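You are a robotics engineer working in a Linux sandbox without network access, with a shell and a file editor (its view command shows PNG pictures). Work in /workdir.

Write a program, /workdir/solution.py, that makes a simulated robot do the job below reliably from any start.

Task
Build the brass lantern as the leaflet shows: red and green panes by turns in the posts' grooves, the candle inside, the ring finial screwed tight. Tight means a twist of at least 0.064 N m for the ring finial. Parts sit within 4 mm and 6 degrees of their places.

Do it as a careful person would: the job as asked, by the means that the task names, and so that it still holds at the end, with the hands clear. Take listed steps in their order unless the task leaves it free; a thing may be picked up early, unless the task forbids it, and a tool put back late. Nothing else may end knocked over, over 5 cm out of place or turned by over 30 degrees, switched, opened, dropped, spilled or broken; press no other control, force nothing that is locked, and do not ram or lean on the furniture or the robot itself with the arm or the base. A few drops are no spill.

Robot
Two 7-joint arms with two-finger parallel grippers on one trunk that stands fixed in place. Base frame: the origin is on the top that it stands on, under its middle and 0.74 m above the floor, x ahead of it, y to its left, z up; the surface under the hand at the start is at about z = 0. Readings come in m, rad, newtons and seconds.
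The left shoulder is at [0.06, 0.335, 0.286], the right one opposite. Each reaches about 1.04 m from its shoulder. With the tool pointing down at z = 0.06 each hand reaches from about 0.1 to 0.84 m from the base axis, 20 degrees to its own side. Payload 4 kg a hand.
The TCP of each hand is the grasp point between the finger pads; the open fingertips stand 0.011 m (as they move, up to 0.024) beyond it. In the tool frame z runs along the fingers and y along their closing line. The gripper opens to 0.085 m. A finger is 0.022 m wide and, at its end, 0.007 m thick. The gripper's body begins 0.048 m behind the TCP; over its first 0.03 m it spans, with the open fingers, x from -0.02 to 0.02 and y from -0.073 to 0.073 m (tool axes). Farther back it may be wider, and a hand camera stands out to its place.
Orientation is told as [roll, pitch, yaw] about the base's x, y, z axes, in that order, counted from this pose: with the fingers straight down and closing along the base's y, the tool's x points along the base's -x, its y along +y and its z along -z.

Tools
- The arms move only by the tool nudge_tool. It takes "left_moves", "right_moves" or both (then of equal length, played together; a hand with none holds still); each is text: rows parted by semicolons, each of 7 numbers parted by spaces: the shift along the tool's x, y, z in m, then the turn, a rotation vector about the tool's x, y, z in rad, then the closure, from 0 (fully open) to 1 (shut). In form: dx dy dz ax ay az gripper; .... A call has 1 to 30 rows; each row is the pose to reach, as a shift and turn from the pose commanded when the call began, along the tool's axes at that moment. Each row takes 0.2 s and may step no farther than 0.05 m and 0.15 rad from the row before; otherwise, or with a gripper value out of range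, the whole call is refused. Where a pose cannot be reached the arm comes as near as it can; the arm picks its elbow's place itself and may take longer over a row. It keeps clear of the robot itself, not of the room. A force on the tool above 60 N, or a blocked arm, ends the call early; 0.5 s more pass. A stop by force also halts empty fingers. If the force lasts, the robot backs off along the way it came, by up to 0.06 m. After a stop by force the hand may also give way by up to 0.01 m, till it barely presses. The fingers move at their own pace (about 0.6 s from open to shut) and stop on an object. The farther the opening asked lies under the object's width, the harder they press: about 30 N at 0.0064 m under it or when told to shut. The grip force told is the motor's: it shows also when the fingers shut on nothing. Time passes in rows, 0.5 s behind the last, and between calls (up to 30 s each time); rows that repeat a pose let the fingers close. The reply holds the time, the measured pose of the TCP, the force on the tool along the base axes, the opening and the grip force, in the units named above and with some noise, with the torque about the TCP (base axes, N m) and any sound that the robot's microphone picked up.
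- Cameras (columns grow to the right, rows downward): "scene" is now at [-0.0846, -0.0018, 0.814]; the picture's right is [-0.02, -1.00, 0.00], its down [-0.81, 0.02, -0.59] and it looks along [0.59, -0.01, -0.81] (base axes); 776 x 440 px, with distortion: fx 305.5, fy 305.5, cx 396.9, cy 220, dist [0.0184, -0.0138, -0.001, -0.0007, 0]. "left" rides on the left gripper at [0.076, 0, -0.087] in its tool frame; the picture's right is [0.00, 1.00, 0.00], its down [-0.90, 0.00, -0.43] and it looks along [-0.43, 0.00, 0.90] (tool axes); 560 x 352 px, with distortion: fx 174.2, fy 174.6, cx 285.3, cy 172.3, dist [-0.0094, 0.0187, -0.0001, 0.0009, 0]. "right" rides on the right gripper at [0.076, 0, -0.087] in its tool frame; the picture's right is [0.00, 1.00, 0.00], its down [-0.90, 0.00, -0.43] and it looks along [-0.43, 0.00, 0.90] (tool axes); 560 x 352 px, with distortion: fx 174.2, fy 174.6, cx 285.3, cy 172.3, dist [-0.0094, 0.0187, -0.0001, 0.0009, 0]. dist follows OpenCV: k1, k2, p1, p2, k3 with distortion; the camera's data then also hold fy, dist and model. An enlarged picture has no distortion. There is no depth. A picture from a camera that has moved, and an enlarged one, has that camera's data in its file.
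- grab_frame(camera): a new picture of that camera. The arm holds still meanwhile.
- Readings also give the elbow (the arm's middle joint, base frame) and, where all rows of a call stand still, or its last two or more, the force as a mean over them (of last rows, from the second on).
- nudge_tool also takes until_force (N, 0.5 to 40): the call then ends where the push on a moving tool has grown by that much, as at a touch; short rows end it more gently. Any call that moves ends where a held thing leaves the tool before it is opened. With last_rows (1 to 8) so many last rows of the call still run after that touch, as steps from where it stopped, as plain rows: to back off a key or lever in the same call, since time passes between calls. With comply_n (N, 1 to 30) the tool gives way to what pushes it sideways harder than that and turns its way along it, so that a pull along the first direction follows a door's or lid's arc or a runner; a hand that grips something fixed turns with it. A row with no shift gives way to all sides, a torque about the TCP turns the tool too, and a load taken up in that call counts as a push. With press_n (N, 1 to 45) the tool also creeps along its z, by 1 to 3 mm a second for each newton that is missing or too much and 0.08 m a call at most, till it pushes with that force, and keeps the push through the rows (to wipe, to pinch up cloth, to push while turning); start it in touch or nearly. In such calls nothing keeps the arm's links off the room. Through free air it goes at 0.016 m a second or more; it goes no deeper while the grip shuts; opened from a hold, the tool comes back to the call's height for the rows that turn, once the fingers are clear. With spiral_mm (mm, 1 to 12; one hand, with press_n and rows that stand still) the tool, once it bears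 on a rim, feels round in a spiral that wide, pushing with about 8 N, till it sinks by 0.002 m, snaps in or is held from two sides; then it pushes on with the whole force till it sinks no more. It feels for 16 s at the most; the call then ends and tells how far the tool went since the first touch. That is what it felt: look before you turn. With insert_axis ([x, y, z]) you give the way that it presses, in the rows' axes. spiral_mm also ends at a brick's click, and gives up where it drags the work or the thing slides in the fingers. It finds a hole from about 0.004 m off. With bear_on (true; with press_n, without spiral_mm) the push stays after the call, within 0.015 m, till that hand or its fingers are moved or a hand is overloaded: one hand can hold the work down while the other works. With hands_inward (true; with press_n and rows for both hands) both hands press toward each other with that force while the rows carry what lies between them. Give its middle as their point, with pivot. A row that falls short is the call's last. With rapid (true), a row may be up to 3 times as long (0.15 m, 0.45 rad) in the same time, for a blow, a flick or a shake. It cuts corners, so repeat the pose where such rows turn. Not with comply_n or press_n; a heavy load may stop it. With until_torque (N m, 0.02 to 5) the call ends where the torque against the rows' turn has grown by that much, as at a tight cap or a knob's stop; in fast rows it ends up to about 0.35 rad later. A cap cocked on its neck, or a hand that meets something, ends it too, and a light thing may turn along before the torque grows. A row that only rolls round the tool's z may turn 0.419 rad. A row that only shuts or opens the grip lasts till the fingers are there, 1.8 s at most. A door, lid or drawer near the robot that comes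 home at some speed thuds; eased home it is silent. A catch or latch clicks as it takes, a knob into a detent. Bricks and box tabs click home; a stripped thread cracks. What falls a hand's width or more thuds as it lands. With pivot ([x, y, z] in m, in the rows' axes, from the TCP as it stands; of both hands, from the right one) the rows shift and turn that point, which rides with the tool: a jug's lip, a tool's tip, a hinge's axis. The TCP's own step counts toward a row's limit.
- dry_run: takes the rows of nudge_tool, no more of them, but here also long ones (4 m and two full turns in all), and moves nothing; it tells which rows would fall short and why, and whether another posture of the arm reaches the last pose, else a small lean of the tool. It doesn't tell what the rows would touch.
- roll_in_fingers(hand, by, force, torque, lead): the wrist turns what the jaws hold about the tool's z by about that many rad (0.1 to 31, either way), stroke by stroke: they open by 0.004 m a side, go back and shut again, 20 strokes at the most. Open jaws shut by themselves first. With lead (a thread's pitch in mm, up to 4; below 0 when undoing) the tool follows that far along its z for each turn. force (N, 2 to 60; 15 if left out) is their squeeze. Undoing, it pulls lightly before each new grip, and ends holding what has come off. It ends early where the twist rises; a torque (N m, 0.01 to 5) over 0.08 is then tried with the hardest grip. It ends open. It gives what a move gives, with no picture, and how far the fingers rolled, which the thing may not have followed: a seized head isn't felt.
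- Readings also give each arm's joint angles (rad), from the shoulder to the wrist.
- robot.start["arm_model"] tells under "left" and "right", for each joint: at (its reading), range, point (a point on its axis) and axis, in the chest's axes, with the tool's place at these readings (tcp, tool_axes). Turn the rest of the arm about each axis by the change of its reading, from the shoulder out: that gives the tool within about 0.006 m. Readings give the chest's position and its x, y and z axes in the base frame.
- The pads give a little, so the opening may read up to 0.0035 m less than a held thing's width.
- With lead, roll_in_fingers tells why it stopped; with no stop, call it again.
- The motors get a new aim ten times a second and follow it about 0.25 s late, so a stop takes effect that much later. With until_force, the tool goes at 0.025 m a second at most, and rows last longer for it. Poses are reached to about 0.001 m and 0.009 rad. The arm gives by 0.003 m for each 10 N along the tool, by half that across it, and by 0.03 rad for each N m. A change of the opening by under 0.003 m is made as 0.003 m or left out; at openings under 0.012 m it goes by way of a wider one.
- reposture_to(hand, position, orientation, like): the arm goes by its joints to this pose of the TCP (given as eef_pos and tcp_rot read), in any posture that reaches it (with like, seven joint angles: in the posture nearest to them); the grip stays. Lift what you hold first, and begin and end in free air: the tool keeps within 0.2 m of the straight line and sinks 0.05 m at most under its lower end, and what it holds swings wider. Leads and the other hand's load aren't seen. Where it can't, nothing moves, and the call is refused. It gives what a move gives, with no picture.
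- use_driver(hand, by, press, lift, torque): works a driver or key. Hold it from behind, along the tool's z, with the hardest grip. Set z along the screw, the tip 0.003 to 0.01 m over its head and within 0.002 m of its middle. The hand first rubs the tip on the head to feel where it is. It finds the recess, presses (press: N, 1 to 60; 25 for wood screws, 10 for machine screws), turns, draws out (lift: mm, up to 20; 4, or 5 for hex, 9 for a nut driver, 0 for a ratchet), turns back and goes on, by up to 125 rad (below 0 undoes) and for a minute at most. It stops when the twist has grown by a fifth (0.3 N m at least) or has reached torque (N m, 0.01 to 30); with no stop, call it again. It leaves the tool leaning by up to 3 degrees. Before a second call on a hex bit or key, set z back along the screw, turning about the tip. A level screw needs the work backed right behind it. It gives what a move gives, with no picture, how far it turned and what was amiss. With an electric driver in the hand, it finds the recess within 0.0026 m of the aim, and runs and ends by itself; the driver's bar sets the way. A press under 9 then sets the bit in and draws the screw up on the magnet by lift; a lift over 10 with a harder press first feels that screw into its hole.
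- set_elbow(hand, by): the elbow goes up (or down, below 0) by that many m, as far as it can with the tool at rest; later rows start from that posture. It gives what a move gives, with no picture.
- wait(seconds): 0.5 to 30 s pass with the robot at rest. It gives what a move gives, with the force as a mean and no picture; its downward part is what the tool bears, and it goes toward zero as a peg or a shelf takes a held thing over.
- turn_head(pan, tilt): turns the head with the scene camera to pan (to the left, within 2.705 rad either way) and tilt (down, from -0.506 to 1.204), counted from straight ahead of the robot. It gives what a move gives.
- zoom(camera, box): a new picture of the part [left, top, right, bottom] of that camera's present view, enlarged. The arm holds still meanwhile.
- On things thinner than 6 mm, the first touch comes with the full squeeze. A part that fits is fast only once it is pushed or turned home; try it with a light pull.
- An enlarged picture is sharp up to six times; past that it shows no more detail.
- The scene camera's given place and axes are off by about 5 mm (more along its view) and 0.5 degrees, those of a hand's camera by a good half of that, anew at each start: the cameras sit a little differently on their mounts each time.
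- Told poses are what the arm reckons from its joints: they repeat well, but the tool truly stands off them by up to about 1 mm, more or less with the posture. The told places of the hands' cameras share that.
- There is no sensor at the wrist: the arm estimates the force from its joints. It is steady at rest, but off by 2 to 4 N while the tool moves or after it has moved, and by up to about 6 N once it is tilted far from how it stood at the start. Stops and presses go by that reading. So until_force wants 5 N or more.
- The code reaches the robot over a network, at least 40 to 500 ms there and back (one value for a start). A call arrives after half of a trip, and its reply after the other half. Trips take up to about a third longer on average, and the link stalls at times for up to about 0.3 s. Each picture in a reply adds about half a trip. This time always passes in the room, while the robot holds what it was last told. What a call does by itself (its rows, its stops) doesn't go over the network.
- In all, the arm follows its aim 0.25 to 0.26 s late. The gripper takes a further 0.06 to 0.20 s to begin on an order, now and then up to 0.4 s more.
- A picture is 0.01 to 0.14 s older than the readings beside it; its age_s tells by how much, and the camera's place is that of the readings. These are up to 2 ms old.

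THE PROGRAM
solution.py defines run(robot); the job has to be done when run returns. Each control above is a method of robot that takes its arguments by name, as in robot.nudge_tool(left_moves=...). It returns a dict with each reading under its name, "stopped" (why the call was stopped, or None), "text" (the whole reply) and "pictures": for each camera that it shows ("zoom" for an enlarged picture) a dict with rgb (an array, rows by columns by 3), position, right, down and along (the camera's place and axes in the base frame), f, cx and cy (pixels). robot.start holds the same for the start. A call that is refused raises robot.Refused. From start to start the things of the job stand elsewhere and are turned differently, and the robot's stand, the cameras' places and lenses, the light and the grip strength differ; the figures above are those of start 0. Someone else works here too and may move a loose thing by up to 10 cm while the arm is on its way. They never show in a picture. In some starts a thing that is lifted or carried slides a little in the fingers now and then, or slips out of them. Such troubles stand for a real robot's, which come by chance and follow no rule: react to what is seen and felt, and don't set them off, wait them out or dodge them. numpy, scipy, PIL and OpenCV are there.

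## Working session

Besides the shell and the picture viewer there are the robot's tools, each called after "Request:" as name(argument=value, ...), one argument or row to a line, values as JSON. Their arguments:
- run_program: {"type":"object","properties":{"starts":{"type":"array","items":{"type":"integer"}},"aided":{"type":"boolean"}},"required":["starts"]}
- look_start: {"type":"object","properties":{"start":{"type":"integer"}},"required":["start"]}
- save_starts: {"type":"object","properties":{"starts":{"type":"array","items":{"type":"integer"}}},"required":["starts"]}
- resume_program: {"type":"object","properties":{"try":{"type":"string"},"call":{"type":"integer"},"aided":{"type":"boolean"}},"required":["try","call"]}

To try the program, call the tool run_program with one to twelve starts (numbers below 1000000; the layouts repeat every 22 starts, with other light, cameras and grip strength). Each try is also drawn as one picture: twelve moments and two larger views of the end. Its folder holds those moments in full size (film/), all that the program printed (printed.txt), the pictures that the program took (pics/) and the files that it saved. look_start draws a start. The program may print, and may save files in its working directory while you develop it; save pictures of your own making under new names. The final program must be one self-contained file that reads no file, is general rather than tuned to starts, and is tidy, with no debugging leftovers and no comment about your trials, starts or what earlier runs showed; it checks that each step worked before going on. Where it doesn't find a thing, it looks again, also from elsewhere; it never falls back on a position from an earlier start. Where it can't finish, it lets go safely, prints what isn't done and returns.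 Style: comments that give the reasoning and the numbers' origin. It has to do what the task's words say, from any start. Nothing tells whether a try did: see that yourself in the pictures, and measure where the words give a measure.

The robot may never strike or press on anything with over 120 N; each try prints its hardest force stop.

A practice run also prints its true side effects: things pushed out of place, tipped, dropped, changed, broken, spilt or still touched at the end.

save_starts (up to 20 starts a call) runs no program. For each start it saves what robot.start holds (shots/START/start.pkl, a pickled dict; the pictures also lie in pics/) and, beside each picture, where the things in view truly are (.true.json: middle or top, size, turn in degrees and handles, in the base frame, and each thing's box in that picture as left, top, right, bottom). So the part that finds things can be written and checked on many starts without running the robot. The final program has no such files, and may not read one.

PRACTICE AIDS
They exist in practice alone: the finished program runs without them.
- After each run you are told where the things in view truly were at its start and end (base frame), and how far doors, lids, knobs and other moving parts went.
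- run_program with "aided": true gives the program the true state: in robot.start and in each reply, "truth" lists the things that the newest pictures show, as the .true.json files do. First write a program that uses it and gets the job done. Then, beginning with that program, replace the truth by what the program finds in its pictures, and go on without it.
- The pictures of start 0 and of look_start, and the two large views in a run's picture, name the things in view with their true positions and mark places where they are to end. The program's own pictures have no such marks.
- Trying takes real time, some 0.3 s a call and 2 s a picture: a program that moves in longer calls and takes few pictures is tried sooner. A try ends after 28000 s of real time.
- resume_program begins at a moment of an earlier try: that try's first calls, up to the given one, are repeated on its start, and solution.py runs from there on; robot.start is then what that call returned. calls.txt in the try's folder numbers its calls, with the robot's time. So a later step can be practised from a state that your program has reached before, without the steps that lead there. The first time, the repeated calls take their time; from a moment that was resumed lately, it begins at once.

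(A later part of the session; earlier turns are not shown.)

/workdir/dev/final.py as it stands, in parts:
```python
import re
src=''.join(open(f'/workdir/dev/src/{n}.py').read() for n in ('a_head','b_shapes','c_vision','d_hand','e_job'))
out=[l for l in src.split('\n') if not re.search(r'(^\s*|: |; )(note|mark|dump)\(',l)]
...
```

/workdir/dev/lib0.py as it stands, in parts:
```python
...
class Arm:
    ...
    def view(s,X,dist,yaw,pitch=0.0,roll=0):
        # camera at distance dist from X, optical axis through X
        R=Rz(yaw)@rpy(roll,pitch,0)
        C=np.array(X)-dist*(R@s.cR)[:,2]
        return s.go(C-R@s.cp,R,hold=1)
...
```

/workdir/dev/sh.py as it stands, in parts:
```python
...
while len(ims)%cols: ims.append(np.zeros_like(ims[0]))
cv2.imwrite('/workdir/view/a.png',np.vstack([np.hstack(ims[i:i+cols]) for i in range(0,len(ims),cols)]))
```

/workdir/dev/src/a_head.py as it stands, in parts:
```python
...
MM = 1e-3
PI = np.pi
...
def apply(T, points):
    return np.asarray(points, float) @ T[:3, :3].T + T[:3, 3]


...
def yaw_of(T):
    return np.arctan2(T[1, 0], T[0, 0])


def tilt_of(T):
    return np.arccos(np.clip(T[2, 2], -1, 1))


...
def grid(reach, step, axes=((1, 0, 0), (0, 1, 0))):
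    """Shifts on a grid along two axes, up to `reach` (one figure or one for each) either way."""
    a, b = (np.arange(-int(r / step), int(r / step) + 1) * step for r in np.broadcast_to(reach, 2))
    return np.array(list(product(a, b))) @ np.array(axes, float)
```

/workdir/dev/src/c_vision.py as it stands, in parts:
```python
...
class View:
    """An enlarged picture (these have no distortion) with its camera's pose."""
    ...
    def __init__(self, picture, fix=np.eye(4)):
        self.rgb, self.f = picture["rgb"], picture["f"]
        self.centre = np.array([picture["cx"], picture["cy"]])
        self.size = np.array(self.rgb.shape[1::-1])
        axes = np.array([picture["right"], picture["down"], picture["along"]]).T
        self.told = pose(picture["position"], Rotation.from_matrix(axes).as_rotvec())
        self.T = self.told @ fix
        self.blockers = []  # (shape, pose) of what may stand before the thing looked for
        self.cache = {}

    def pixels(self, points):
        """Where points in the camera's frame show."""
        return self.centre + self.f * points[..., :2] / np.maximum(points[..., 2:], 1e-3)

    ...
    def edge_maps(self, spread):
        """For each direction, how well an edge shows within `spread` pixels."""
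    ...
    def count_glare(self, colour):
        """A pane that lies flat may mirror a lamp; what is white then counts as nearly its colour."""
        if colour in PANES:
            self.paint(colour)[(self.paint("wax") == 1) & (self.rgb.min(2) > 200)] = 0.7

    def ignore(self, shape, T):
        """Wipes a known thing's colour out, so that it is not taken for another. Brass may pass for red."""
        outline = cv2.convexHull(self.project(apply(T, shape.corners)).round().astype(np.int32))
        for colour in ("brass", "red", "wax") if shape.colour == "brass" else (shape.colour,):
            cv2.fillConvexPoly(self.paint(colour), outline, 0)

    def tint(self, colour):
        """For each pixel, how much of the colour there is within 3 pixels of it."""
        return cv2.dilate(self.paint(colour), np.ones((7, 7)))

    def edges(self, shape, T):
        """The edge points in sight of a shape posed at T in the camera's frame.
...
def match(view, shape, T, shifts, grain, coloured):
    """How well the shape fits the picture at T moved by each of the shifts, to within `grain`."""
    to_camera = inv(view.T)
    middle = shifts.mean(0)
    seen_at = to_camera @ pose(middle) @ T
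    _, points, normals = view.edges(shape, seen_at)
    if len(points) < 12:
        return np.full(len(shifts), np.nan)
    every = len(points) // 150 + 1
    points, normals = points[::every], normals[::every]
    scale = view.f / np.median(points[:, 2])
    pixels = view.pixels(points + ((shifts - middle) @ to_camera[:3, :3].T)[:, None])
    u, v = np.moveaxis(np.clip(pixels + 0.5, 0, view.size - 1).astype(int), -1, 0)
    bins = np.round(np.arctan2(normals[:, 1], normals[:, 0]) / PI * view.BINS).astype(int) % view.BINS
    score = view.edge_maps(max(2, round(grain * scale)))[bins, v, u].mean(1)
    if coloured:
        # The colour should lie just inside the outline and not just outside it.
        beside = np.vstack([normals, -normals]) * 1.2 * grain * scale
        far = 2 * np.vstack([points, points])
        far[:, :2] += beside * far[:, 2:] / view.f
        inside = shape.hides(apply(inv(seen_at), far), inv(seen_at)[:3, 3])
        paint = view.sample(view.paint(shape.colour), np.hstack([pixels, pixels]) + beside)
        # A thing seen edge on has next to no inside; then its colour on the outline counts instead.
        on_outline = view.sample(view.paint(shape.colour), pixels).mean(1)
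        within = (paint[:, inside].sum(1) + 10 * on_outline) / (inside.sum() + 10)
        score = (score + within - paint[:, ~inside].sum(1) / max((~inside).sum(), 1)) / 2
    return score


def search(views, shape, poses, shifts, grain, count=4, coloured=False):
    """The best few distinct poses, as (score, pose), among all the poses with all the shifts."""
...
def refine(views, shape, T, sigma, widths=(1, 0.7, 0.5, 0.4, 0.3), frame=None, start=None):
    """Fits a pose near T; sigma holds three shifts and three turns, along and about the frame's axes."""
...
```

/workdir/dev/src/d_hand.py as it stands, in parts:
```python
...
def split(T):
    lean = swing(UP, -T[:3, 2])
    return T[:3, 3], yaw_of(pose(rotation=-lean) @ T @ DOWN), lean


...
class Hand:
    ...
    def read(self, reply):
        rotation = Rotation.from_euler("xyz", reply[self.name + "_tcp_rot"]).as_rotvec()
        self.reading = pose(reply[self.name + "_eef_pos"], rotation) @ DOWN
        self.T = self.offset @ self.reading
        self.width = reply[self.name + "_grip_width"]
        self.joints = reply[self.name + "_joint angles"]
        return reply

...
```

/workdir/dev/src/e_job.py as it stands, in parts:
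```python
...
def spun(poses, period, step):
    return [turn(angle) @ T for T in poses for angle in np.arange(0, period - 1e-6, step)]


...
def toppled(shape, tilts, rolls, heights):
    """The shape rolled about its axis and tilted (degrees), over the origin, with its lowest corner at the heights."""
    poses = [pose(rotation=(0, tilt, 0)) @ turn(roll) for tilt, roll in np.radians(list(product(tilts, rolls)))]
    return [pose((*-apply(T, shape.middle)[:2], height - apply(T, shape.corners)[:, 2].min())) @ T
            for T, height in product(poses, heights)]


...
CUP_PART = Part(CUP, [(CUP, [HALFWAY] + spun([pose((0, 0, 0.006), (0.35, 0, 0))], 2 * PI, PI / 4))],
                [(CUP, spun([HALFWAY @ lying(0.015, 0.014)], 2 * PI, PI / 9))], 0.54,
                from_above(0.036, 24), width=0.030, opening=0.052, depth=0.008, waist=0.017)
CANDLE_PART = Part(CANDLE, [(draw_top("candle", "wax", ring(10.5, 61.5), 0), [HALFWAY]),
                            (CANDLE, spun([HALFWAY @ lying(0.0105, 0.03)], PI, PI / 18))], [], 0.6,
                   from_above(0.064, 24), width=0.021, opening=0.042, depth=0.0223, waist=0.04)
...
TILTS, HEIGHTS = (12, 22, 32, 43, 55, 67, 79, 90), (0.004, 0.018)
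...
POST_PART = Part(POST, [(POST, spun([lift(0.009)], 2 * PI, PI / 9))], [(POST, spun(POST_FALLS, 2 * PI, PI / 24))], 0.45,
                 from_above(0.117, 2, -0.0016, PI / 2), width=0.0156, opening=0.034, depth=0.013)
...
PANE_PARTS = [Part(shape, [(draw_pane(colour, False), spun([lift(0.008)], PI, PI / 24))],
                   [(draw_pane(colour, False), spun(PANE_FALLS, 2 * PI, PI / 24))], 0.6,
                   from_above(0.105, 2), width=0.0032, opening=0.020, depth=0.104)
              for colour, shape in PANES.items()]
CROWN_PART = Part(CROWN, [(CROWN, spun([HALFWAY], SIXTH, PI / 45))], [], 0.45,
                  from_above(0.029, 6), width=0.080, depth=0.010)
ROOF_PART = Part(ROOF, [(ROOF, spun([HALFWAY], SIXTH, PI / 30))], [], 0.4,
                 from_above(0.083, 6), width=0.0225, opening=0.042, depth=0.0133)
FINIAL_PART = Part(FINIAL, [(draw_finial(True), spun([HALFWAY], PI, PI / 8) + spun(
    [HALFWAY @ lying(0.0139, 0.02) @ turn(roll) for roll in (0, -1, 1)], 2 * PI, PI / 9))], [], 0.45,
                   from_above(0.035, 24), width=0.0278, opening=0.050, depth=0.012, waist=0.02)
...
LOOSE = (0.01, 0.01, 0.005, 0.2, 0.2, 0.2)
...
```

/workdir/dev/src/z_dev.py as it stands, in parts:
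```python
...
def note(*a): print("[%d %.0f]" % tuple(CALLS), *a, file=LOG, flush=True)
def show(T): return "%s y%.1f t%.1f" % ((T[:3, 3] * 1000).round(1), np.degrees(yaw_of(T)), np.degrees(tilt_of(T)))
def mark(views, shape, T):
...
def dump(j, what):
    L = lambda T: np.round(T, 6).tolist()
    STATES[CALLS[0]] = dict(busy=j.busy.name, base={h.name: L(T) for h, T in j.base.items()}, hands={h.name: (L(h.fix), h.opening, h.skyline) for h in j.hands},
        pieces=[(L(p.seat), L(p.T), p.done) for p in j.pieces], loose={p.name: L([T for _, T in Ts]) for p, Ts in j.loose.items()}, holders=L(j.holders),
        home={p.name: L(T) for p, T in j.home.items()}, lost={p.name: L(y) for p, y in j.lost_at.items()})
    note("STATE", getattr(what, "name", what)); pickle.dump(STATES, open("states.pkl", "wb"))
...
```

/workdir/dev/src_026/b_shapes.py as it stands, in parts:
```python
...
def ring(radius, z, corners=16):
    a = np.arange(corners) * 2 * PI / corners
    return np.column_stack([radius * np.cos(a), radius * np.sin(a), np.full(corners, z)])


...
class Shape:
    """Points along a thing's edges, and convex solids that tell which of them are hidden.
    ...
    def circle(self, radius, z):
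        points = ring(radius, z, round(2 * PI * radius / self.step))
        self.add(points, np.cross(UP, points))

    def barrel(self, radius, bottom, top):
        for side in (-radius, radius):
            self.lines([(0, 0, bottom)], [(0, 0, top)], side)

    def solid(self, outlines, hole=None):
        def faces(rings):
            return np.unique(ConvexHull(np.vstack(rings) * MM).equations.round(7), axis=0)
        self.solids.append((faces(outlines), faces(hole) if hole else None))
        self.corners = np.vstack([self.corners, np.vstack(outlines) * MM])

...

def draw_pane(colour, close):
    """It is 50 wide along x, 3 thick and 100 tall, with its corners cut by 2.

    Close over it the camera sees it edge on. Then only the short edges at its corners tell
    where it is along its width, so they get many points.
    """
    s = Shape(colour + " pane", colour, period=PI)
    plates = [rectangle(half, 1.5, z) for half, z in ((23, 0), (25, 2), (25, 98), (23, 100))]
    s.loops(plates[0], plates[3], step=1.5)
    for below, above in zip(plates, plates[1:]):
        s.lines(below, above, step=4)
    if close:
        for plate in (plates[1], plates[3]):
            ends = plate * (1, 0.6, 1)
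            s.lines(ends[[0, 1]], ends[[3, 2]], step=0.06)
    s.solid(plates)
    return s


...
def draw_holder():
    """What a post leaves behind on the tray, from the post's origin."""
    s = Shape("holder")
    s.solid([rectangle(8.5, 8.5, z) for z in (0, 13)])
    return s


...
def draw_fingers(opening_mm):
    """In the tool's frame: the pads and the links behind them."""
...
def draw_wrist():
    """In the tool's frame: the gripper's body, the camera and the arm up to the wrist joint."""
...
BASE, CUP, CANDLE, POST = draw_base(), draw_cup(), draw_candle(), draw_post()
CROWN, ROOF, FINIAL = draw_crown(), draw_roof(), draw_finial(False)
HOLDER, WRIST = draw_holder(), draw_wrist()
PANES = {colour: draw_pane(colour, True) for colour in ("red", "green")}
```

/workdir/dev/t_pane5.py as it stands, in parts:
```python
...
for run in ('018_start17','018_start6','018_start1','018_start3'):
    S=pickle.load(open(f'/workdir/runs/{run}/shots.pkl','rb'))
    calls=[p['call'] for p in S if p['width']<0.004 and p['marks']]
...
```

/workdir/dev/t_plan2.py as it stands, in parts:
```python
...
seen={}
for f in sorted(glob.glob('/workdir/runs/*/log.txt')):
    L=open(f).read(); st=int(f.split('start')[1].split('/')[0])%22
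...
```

```bash
cd /workdir; for r in 4 19 22 29; do echo == $r; grep 'SET\|TROUBLE\|end real\|Error' runs/028_start$r/log.txt | cut -c1-260 | sed "s/'grooved', //g"; done
cat > dev/t_set.py <<'E'
import sys,pickle,glob,time,importlib.util,numpy as np,cv2,os
os.chdir('/tmp'); src=''.join(open(f'/workdir/dev/src/{n}.py').read() for n in ('a_head','b_shapes','c_vision','d_hand','e_job'))
exec(src)
np.set_printoptions(precision=3,suppress=True,linewidth=200)
def note(*a): print('   ',*a) if VERBOSE else None
VERBOSE=True
def show(T): return "%s y%.1f t%.1f" % ((T[:3, 3] * 1000).round(1), np.degrees(yaw_of(T)), np.degrees(tilt_of(T)))
def mark(views, shape, T):
    for v in views: v.marks.append((shape.name, T, v.pixels(v.edges(shape, inv(v.T) @ T)[1])))
def sets(pat='028_*'):
    for d in sorted(glob.glob('/workdir/runs/'+pat)):
        S={p['call']:p for p in pickle.load(open(d+'/shots.pkl','rb'))}
        for k,s in enumerate(pickle.load(open(d+'/sets.pkl','rb'))):
            s['name']=d.split('start')[1]+'.'+str(k); s['S']=S; yield s
def views(s,key):
    out=[]
    for c in s[key]:
        p=s['S'][c]; v=View(p,p['fix']); v.tool=p['tool']; v.blockers=[(draw_fingers(round(p['width']/MM)),v.tool)]; v.marks=[]; out.append(v)
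    return out
def draw(v,k=1.0,text=''):
    i=cv2.resize(v.rgb[...,::-1],None,fx=k,fy=k,interpolation=cv2.INTER_AREA if k<1 else cv2.INTER_CUBIC)
    for j,(n,T,uv) in enumerate(v.marks):
        for q in (uv+.5)*k-.5: cv2.circle(i,tuple(np.round(q*16).astype(int)),6,[(255,60,0),(255,0,255),(255,255,0)][j%3],-1,cv2.LINE_AA,4)
    cv2.putText(i,text,(3,14),0,0.5,(255,255,0),1); return i
def sheet(ims,cols):
    h=max(i.shape[0] for i in ims); w=max(i.shape[1] for i in ims)
    ims=[cv2.copyMakeBorder(i,0,h-i.shape[0],0,w-i.shape[1],0) for i in ims]
    while len(ims)%cols: ims.append(np.zeros_like(ims[0]))
    cv2.imwrite('/workdir/view/a.png',np.vstack([np.hstack(ims[i:i+cols]) for i in range(0,len(ims),cols)]))
E
python3 - <<'E'
exec(open('/workdir/dev/t_set.py').read())
sheet([draw(views(s,'close')[1],0.66,s['name']) for s in sets()],4)
E
```

```text
== 4
[140 172] SET post [([0.447, -0.21, 0.068], 0.0, 4), ([0.482, -0.21, 0.069], 0.0, 27)]
[186 218] SET post [([0.447, -0.21, 0.068], 0.0, 4), ([0.482, -0.21, 0.069], 0.0, 27)]
[198 232] TROUBLE the post slipped out of the fingers
[234 266] SET post [([0.447, -0.21, 0.068], 0.0, 4), ([0.482, -0.21, 0.069], 0.0, 27)]
[282 317] SET pane [('green p', [0.481, 0.24, 0.058], 90.0, 5), ('red pan', [0.488, 0.307, 0.018], 127.0, 90)]
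[294 326] TROUBLE the green pane slipped out of the fingers
[330 361] SET pane [('green p', [0.529, 0.24, 0.065], 90.0, 23), ('green p', [0.481, 0.24, 0.058], 90.0, 5), ('red pan', [0.488, 0.307, 0.018], 127.0, 90), ('green p', [0.508, 0.24, 0.058], 90.0, 6)]
[376 404] SET pane [('green p', [0.527, 0.24, 0.064], 90.0, 25), ('red pan', [0.545, 0.236, 0.062], 90.0, 40), ('green p', [0.481, 0.24, 0.058], 90.0, 5), ('red pan', [0.488, 0.307, 0.018], 126.0, 90), ('green p', [0.508, 0.24, 0.058], 90.0, 6)]
[376 404] end real 1669
[376 404] end real 1669 cpu 44
== 19
[32 35] TROUBLE the base is not where it was seen
[162 167] SET post [([0.456, -0.214, 0.068], 0.0, 4), ([0.454, -0.178, 0.072], 0.0, 22)]
[208 205] SET post [([0.36, -0.248, 0.014], -180.0, 94), ([0.456, -0.213, 0.068], 0.0, 4), ([0.454, -0.178, 0.072], 0.0, 22)]
[254 242] SET post [([0.36, -0.248, 0.014], -180.0, 94), ([0.424, -0.105, 0.071], 0.0, 26), ([0.456, -0.213, 0.068], 0.0, 4), ([0.454, -0.178, 0.072], 0.0, 22), ([0.459, -0.105, 0.068], 0.0, 3)]
[302 284] SET pane [('red pan', [0.577, 0.265, 0.058], 89.0, 6), ('red pan', [0.557, 0.265, 0.064], 89.0, 24)]
[348 317] SET pane [('red pan', [0.577, 0.265, 0.058], 89.0, 6), ('green p', [0.544, 0.263, 0.052], 89.0, 30), ('red pan', [0.558, 0.265, 0.064], 89.0, 25)]
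[394 349] SET pane [('red pan', [0.577, 0.265, 0.058], 89.0, 6), ('green p', [0.544, 0.263, 0.052], 89.0, 30), ('red pan', [0.558, 0.265, 0.064], 89.0, 25), ('green p', [0.428, 0.268, 0.058], 89.0, 6), ('green p', [0.461, 0.263, 0.047], 89.0, 41)]
[394 349] end real 1431
[394 349] end real 1431 cpu 50
== 22
[140 147] SET post []
[186 183] SET post [([0.506, -0.21, 0.068], 0.0, 4), ([0.504, -0.174, 0.072], 0.0, 22)]
[232 220] SET post [([0.507, -0.263, 0.068], 0.0, 4), ([0.506, -0.233, 0.077], 28.0, 18), ([0.497, -0.194, 0.059], -7.0, 49)]
[280 260] SET pane [('green p', [0.541, 0.118, 0.035], 91.0, 88)]
[292 268] TROUBLE the green pane slipped out of the fingers
[328 296] SET pane [('green p', [0.541, 0.118, 0.035], 91.0, 88), ('green p', [0.464, 0.193, 0.047], 85.0, 41), ('red pan', [0.431, 0.197, 0.058], 85.0, 6)]
[374 329] SET pane [('green p', [0.538, 0.118, 0.035], 88.0, 88), ('green p', [0.446, 0.195, 0.024], 85.0, 90), ('red pan', [0.444, 0.198, 0.027], 85.0, 90)]
[374 329] end real 1336
[374 329] end real 1336 cpu 43
== 29
[140 169] SET post []
[186 215] SET post []
[232 261] SET post [([0.438, -0.23, 0.016], 159.0, 90)]
[280 307] SET pane [('green p', [0.473, 0.19, 0.058], 90.0, 6), ('green p', [0.495, 0.189, 0.066], 90.0, 30)]
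[326 355] SET pane [('green p', [0.473, 0.19, 0.058], 90.0, 6), ('red pan', [0.392, 0.19, 0.013], 89.0, 103), ('green p', [0.495, 0.189, 0.066], 90.0, 30)]
[372 395] SET pane [('green p', [0.567, 0.171, 0.069], 83.0, 29), ('red pan', [0.587, 0.19, 0.058], 90.0, 6), ('green p', [0.473, 0.19, 0.058], 90.0, 6), ('red pan', [0.392, 0.19, 0.013], 89.0, 103), ('green p', [0.495, 0.189, 0.066], 90.0, 30)]
[372 395] end real 1636
[372 395] end real 1636 cpu 42
```

View /workdir/view/a.png

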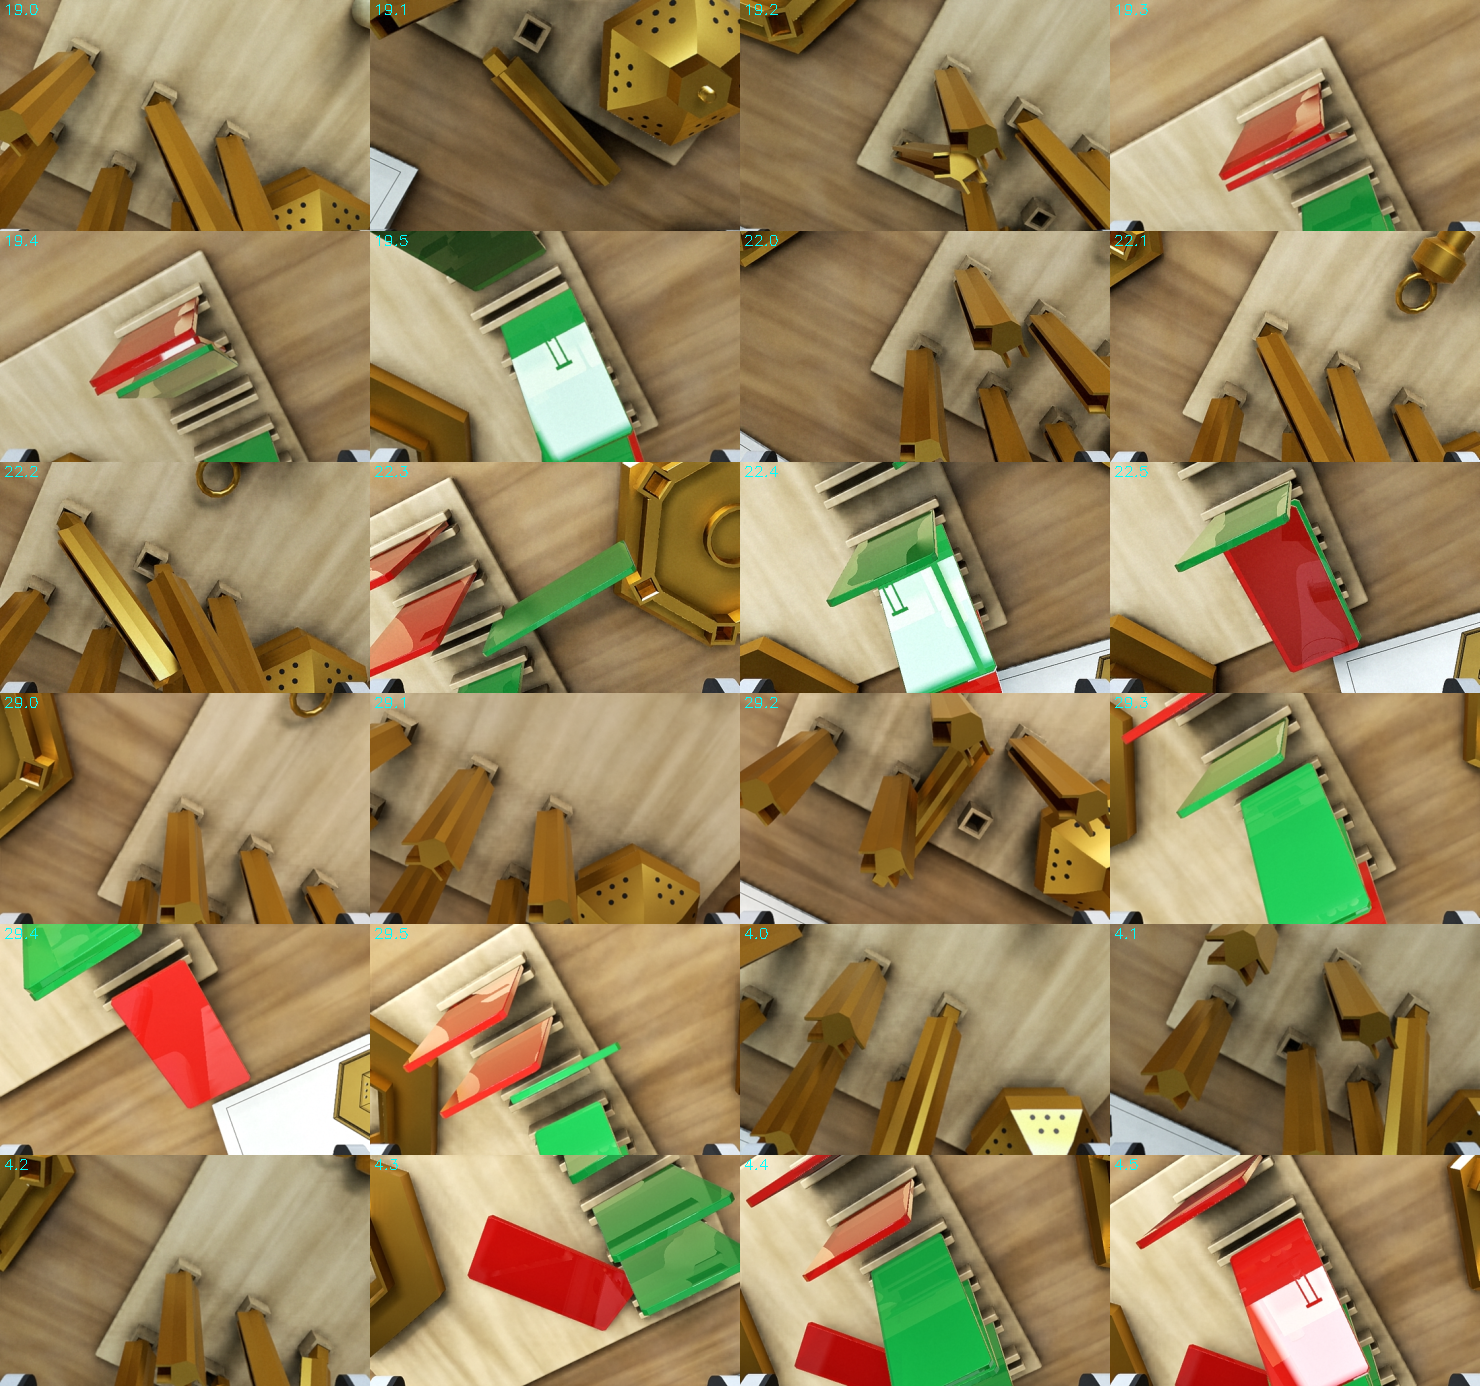

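```bash
cd /workdir; cat > dev/t_multi.py <<'E'
exec(open('/workdir/dev/t_set.py').read())
key=sys.argv[1]; word=sys.argv[2]; only=sys.argv[3:]
P={p.name:p for p in (CUP_PART,CANDLE_PART,POST_PART,*PANE_PARTS,CROWN_PART,ROOF_PART,FINIAL_PART)}
for s in sets():
    if s['word']!=word or only and s['name'] not in only: continue
    vs=views(s,key); t=time.time()
    for v in vs:
        v.ignore(BASE,s['base'])
        for n,Ts in s['others'].items():
            for T in Ts: v.ignore(P[n].shape,T)
    for part in ([POST_PART] if word=='post' else PANE_PARTS):
        for v in vs: v.count_glare(part.shape.colour)
        (shape,rests),(_,falls)=part.rests+part.falls
        shifts=grid(0.16,0.003)+s['rack']*(1,1,0)
        f=search(vs,shape,rests,shifts,0.003,15,True)+search(vs,shape,falls,shifts,0.003,25,True); t1=time.time()-t
        out=[]
        for s0,T in f:
            sc,U=refine(vs,shape,T,LOOSE,(2,1.4,1,0.7,0.5))
            m=np.nan_to_num([match(v,shape,U,np.zeros((1,3)),0.002,True) for v in vs]).mean()
            out.append((sc+m,sc,m,s0,U))
        out.sort(key=lambda f:-f[0]); kept=[]
        for o in out:
            if all(norm(apply(o[4],shape.middle)-apply(k[4],shape.middle))>0.004 for k in kept): kept.append(o)
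        tr=[x for x in s['truth'] if word=='post' or x['name']==part.name]
        print(s['name'],part.name,'t %.0f %.0f'%(t1,time.time()-t),'truth',len(tr),[x['tilt'] for x in tr])
        line=''
        for tot,sc,m,s0,U in kept[:len(tr)+3]:
            mid=apply(U,shape.middle); x=min(tr,key=lambda x:norm(mid-x['centre'])); d=norm(mid-x['centre'])*1000
            line+=' | %s%.2f+%.2f d%.0f t%.0f/%d'%('' if d<6 else 'X ',sc,m,d,np.degrees(tilt_of(U)),x['tilt'])
        print('     ',line,flush=True)
E
(timeout 560 python3 dev/t_multi.py wide pane 19.3 22.3 22.4 29.3 4.3 4.4 > /tmp/o1.txt 2>&1 &  timeout 560 python3 dev/t_multi.py wide post 19.0 19.1 22.1 22.2 29.2 4.0 > /tmp/o2.txt 2>&1; wait); cat /tmp/o1.txt /tmp/o2.txt
```

```text
19.3 red pane t 28 30 truth 3 [6, 24, 0]
       | 0.62+0.81 d1 t27/24 | 0.56+0.83 d3 t1/0 | 0.51+0.72 d4 t28/24 | 0.57+0.66 d4 t28/24 | X 0.57+0.66 d9 t26/24 | 0.56+0.62 d4 t27/24
19.3 green pane t 45 47 truth 3 [0, 0, 0]
       | 0.65+0.72 d2 t1/0 | 0.55+0.69 d3 t0/0 | 0.48+0.54 d3 t4/0 | X 0.42+0.53 d16 t20/0 | X 0.31+0.41 d18 t2/0 | X 0.32+0.37 d17 t22/0
22.3 red pane t 21 22 truth 3 [0, 0, 0]
       | 0.70+0.81 d1 t1/0 | 0.64+0.83 d2 t1/0 | 0.70+0.75 d2 t0/0 | X 0.61+0.46 d16 t20/0 | X 0.48+0.51 d17 t20/0 | X 0.44+0.52 d12 t28/0
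22.3 green pane t 35 36 truth 3 [88, 0, 0]
       | 0.74+0.81 d2 t89/88 | 0.68+0.70 d2 t0/0 | 0.61+0.65 d5 t90/88 | X 0.61+0.63 d9 t88/88 | X 0.58+0.62 d13 t92/88 | X 0.55+0.57 d19 t86/88
22.4 red pane t 18 19 truth 3 [0, 0, 6]
       | 0.71+0.81 d1 t1/0 | 0.71+0.75 d1 t0/0 | X 0.58+0.60 d10 t12/0 | X 0.47+0.64 d6 t0/6 | X 0.58+0.45 d16 t19/0 | X 0.56+0.45 d16 t19/0
22.4 green pane t 67 69 truth 3 [88, 41, 0]
       | 0.75+0.81 d2 t89/88 | 0.70+0.84 d2 t41/41 | 0.60+0.78 d5 t51/41 | 0.68+0.67 d3 t2/0 | X 0.49+0.67 d9 t31/41 | X 0.45+0.48 d44 t5/0
29.3 red pane t 19 20 truth 3 [0, 0, 0]
       | 0.66+0.77 d2 t1/0 | 0.59+0.82 d1 t1/0 | 0.65+0.71 d2 t1/0 | X 0.60+0.60 d12 t13/0 | X 0.56+0.46 d18 t19/0 | X 0.45+0.49 d16 t20/0
29.3 green pane t 53 54 truth 3 [0, 6, 30]
       | 0.63+0.84 d2 t33/30 | 0.68+0.74 d3 t2/0 | 0.45+0.65 d5 t42/30 | 0.44+0.66 d4 t26/30 | 0.44+0.64 d1 t5/6 | 0.38+0.60 d4 t3/6
4.3 red pane t 30 31 truth 3 [0, 0, 90]
       | 0.73+0.86 d2 t91/90 | 0.67+0.79 d2 t1/0 | 0.67+0.72 d2 t1/0 | X 0.43+0.63 d12 t97/90 | X 0.29+0.38 d8 t2/0 | X 0.26+0.34 d60 t4/90
4.3 green pane t 42 43 truth 3 [0, 5, 0]
       | 0.72+0.77 d1 t1/0 | X 0.49+0.60 d14 t15/0 | X 0.51+0.57 d18 t20/0 | X 0.47+0.52 d19 t17/0 | X 0.40+0.58 d15 t12/5 | X 0.44+0.48 d16 t13/5
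4.4 red pane t 26 27 truth 3 [0, 0, 90]
       | 0.72+0.85 d2 t89/90 | 0.68+0.79 d2 t1/0 | 0.69+0.72 d1 t0/0 | X 0.59+0.59 d12 t12/0 | 0.49+0.62 d6 t89/90 | X 0.47+0.60 d9 t84/90
4.4 green pane t 49 50 truth 3 [23, 5, 6]
       | 0.72+0.80 d1 t23/23 | X 0.55+0.60 d8 t27/23 | X 0.47+0.64 d12 t9/5 | X 0.43+0.60 d13 t9/5 | 0.55+0.47 d5 t0/6 | X 0.49+0.50 d37 t82/6
19.0 post t 59 61 truth 6 [0, 0, 0, 4, 22, 0]
       | 0.52+0.76 d1 t1/0 | 0.52+0.73 d1 t1/0 | 0.51+0.68 d2 t0/0 | 0.52+0.63 d2 t1/0 | X 0.41+0.62 d6 t7/0 | 0.40+0.58 d4 t17/22 | X 0.43+0.55 d11 t13/4 | X 0.39+0.54 d7 t16/22 | X 0.37+0.55 d9 t9/0
19.1 post t 86 88 truth 6 [94, 0, 0, 4, 22, 0]
       | 0.60+0.76 d2 t93/94 | 0.53+0.74 d1 t1/0 | 0.52+0.74 d1 t0/0 | 0.52+0.63 d2 t1/0 | 0.40+0.62 d3 t93/94 | 0.42+0.57 d5 t16/22 | X 0.43+0.56 d9 t13/4 | X 0.42+0.51 d6 t93/94 | 0.35+0.56 d5 t22/22
22.1 post t 86 88 truth 6 [0, 0, 0, 0, 4, 22]
       | 0.59+0.72 d2 t1/0 | 0.54+0.76 d1 t1/0 | 0.59+0.70 d2 t3/4 | 0.56+0.72 d1 t0/0 | 0.53+0.66 d1 t1/0 | 0.51+0.65 d3 t22/22 | 0.48+0.64 d3 t8/4 | X 0.48+0.59 d6 t9/4 | X 0.44+0.61 d6 t5/0
22.2 post t 103 106 truth 6 [0, 0, 0, 4, 18, 49]
       | 0.56+0.77 d1 t1/0 | 0.57+0.72 d1 t1/0 | 0.53+0.67 d1 t1/0 | 0.53+0.58 d1 t4/4 | X 0.44+0.58 d8 t7/0 | X 0.44+0.54 d7 t48/49 | X 0.45+0.52 d8 t12/4 | X 0.41+0.54 d14 t13/0 | 0.39+0.54 d5 t45/49
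29.2 post t 112 114 truth 6 [90, 0, 0, 0, 0, 0]
       | 0.55+0.71 d1 t1/0 | 0.55+0.71 d2 t91/90 | 0.51+0.73 d2 t0/0 | 0.54+0.66 d2 t0/0 | 0.51+0.66 d2 t1/0 | 0.56+0.61 d1 t0/0 | 0.44+0.62 d3 t91/90 | X 0.43+0.59 d7 t6/0 | 0.42+0.59 d6 t7/0
```

```bash
cd /workdir; cp -r dev/src dev/src_028; python3 - <<'E'
p='dev/src/b_shapes.py'; s=open(p).read()
s=s.replace('''def draw_pane(colour, close):''','''def draw_rod():
    """A post as it looks from afar, whichever way it faces."""
    s = Shape("post", step=4, period=0)
    s.circle(9.5, 117)
    s.barrel(9.5, 13, 117)
    s.barrel(5, 0, 13)
    s.solid([ring(9.5, 13), ring(9.5, 117)])
    s.solid([ring(5, 0), ring(5, 13)])
    return s


def draw_pane(colour, close):''')
s=s.replace("HOLDER, WRIST = draw_holder(), draw_wrist()","ROD, HOLDER, WRIST = draw_rod(), draw_holder(), draw_wrist()")
open(p,'w').write(s)
p='dev/src/c_vision.py'; s=open(p).read()
s=s.replace('''        self.cache = {}
''','''        self.fresh = np.ones(self.rgb.shape[:2], np.uint8)  # 0 on edges that are accounted for
        self.cache = {}
''',1)
s=s.replace('''    def tint(self, colour):''','''    def explain(self, shape, T):
        """Uses up a known thing's edges, to 2 mm either side. Only panes let others show through."""
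        _, points, _ = self.edges(shape, inv(self.T) @ T)
        for (u, v), depth in zip(self.pixels(points), points[:, 2]):
            cv2.circle(self.fresh, (round(u), round(v)), round(0.0025 * self.f / depth), 0, -1)
        if shape.colour not in PANES:
            self.blockers.append((shape, T))

    def tint(self, colour):''')
s=s.replace("score = view.edge_maps(max(2, round(grain * scale)))[bins, v, u].mean(1)","score = (view.edge_maps(max(2, round(grain * scale)))[bins, v, u] * view.fresh[v, u]).mean(1)")
open(p,'w').write(s)
E
cat > dev/t_multi.py <<'E'
exec(open('/workdir/dev/t_set.py').read())
key=sys.argv[1]; word=sys.argv[2]; only=sys.argv[3:]
P={p.name:p for p in (CUP_PART,CANDLE_PART,POST_PART,*PANE_PARTS,CROWN_PART,ROOF_PART,FINIAL_PART)}
POST_PART.falls=[(ROD,spun(toppled(ROD,TILTS,[0],(0.004,0.014)),2*PI,PI/24))]
def sort_out(vs,shifts,parts,wanted):
    def score(shape,T,grain): return np.nan_to_num([match(v,shape,T,np.zeros((1,3)),grain,True) for v in vs]).mean()
    pool=[(part,shape,T) for part in parts for shape,poses in part.rests+part.falls for _,T in search(vs,shape,poses,shifts,0.003,80,True)]
    out=[]; t=time.time()
    while pool:
        pool.sort(key=lambda c:-score(*c[1:],0.003))
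        fits=[(part,shape,refine(vs,shape,T,LOOSE,(2,1.4,1,0.7))[1]) for part,shape,T in pool[:8]]
        part,shape,T=max(fits,key=lambda c:score(*c[1:],0.002))
        out.append((part,score(shape,T,0.002),T)); wanted[part]-=1
        if len(out)==7: break
        mark(vs,shape,T)
        for v in vs: v.explain(shape,T)
        pool=[c for c in pool if wanted[c[0]]>(-1 if len(out)==6 else 0) and norm(apply(c[2],c[1].middle)-apply(T,shape.middle))>(0.012 if word=='post' else 0.003)] if len(out)!=5 else pool
        if len(out)==5: pool0=pool; pool=[c for c in pool if wanted[c[0]]>0]
    return out,time.time()-t
ims=[]
for s in sets():
    if s['word']!=word or only and s['name'] not in only: continue
    vs=views(s,key); t=time.time()
    parts=[POST_PART] if word=='post' else PANE_PARTS
    for v in vs:
        v.ignore(BASE,s['base'])
        for part in parts: v.count_glare(part.shape.colour)
        for n,Ts in s['others'].items():
            for T in Ts: v.ignore(P[n].shape,T)
    out,t2=sort_out(vs,grid(0.16,0.003)+s['rack']*(1,1,0),parts,Counter({p:6//len(parts) for p in parts}))
    line=''
    for part,m,U in out:
        tr=[x for x in s['truth'] if word=='post' or x['name']==part.name]
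        mid=apply(U,part.shape.middle); x=min(tr,key=lambda x:norm(mid-x['centre'])); d=norm(mid-x['centre'])*1000
        line+=' | %s%.2f d%.0f t%.0f/%d'%('' if d<6 else 'X ',m,d,np.degrees(tilt_of(U)),x['tilt'])
    print(s['name'],'t%.0f/%.0f'%(time.time()-t,t2),line,flush=True)
    ims+=[draw(v,0.8,s['name']) for v in vs]
pickle.dump(ims,open(f'/tmp/ims_{word}.pkl','wb'))
E
(timeout 570 python3 dev/t_multi.py wide pane 19.3 22.3 22.4 29.3 4.3 4.4 19.4 > /tmp/o1.txt 2>&1 &  timeout 570 python3 dev/t_multi.py wide post 19.0 19.1 22.1 22.2 29.2 4.0 19.2 > /tmp/o2.txt 2>&1; wait); cat /tmp/o1.txt /tmp/o2.txt
```

```text
19.3 t51/7  | 0.83 d3 t1/0 | 0.81 d2 t27/24 | 0.72 d2 t1/0 | 0.67 d3 t0/0 | 0.40 d3 t30/24 | X 0.33 d16 t20/0 | 0.35 d2 t3/0
19.4 t39/3  | 0.90 d2 t29/30 | 0.83 d3 t1/0 | 0.76 d2 t1/0 | 0.66 d2 t0/0 | 0.43 d3 t1/0 | 0.43 d3 t1/0 | 0.43 d3 t1/0
22.3 t34/4  | 0.83 d2 t1/0 | 0.81 d1 t1/0 | 0.81 d2 t89/88 | 0.75 d2 t0/0 | 0.69 d2 t0/0 | X 0.41 d16 t20/0 | 0.37 d2 t89/88
22.4 t57/6  | 0.84 d1 t42/41 | 0.81 d2 t89/88 | 0.81 d1 t1/0 | 0.75 d1 t0/0 | 0.62 d3 t2/0 | X 0.55 d6 t0/6 | X 0.29 d6 t0/6
29.3 t45/5  | 0.84 d2 t33/30 | 0.79 d1 t1/0 | 0.77 d2 t1/0 | 0.74 d3 t2/0 | 0.67 d2 t1/0 | 0.40 d2 t33/30 | 0.40 d2 t33/30
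4.3 t43/5  | 0.86 d2 t91/90 | 0.79 d3 t3/0 | 0.79 d2 t1/0 | 0.69 d2 t1/0 | X 0.59 d14 t15/0 | X 0.48 d18 t20/0 | X 0.31 d15 t12/5
4.4 t63/8  | 0.85 d2 t89/90 | 0.79 d2 t1/0 | 0.79 d1 t23/23 | 0.72 d1 t0/0 | X 0.61 d12 t9/5 | 0.55 d3 t28/23 | 0.36 d1 t31/23
19.0 t22/4  | 0.76 d1 t1/0 | 0.72 d1 t1/0 | 0.68 d1 t0/0 | 0.62 d2 t1/0 | 0.63 d2 t4/4 | X 0.51 d17 t24/22 | X 0.34 d17 t4/4
19.1 t27/7  | 0.74 d1 t0/0 | 0.73 d1 t1/0 | 0.63 d2 t1/0 | 0.67 d4 t97/94 | 0.63 d2 t4/4 | X 0.54 d18 t24/22 | X 0.33 d12 t8/22
19.2 t24/5  | 0.76 d1 t1/0 | 0.68 d5 t99/94 | 0.62 d1 t4/4 | X 0.63 d10 t25/26 | X 0.52 d9 t26/22 | 0.55 d2 t3/3 | X 0.34 d12 t10/22
22.1 t22/5  | 0.75 d1 t1/0 | 0.72 d2 t1/0 | 0.72 d1 t0/0 | 0.70 d2 t3/4 | 0.66 d1 t1/0 | X 0.61 d12 t22/22 | X 0.27 d14 t10/0
22.2 t26/4  | 0.77 d1 t1/0 | 0.72 d1 t1/0 | 0.67 d1 t1/0 | 0.62 d5 t48/49 | X 0.50 d14 t4/4 | 0.47 d1 t4/4 | X 0.34 d22 t49/49
29.2 t27/5  | 0.72 d2 t1/0 | 0.71 d1 t1/0 | 0.66 d2 t0/0 | 0.64 d2 t1/0 | 0.59 d1 t0/0 | 0.59 d3 t96/90 | X 0.30 d14 t10/0
4.0 t24/4  | 0.74 d1 t1/0 | 0.72 d2 t0/0 | 0.70 d2 t0/0 | 0.66 d2 t4/4 | 0.64 d2 t0/0 | X 0.63 d8 t27/27 | 0.38 d3 t26/27
```

```bash
cd /workdir; python3 - <<'E'
exec(open('/workdir/dev/t_set.py').read())
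ims=pickle.load(open('/tmp/ims_pane.pkl','rb'))
sheet(ims[0:3]+ims[12:21],3)
E
```

```text
(no output)
```

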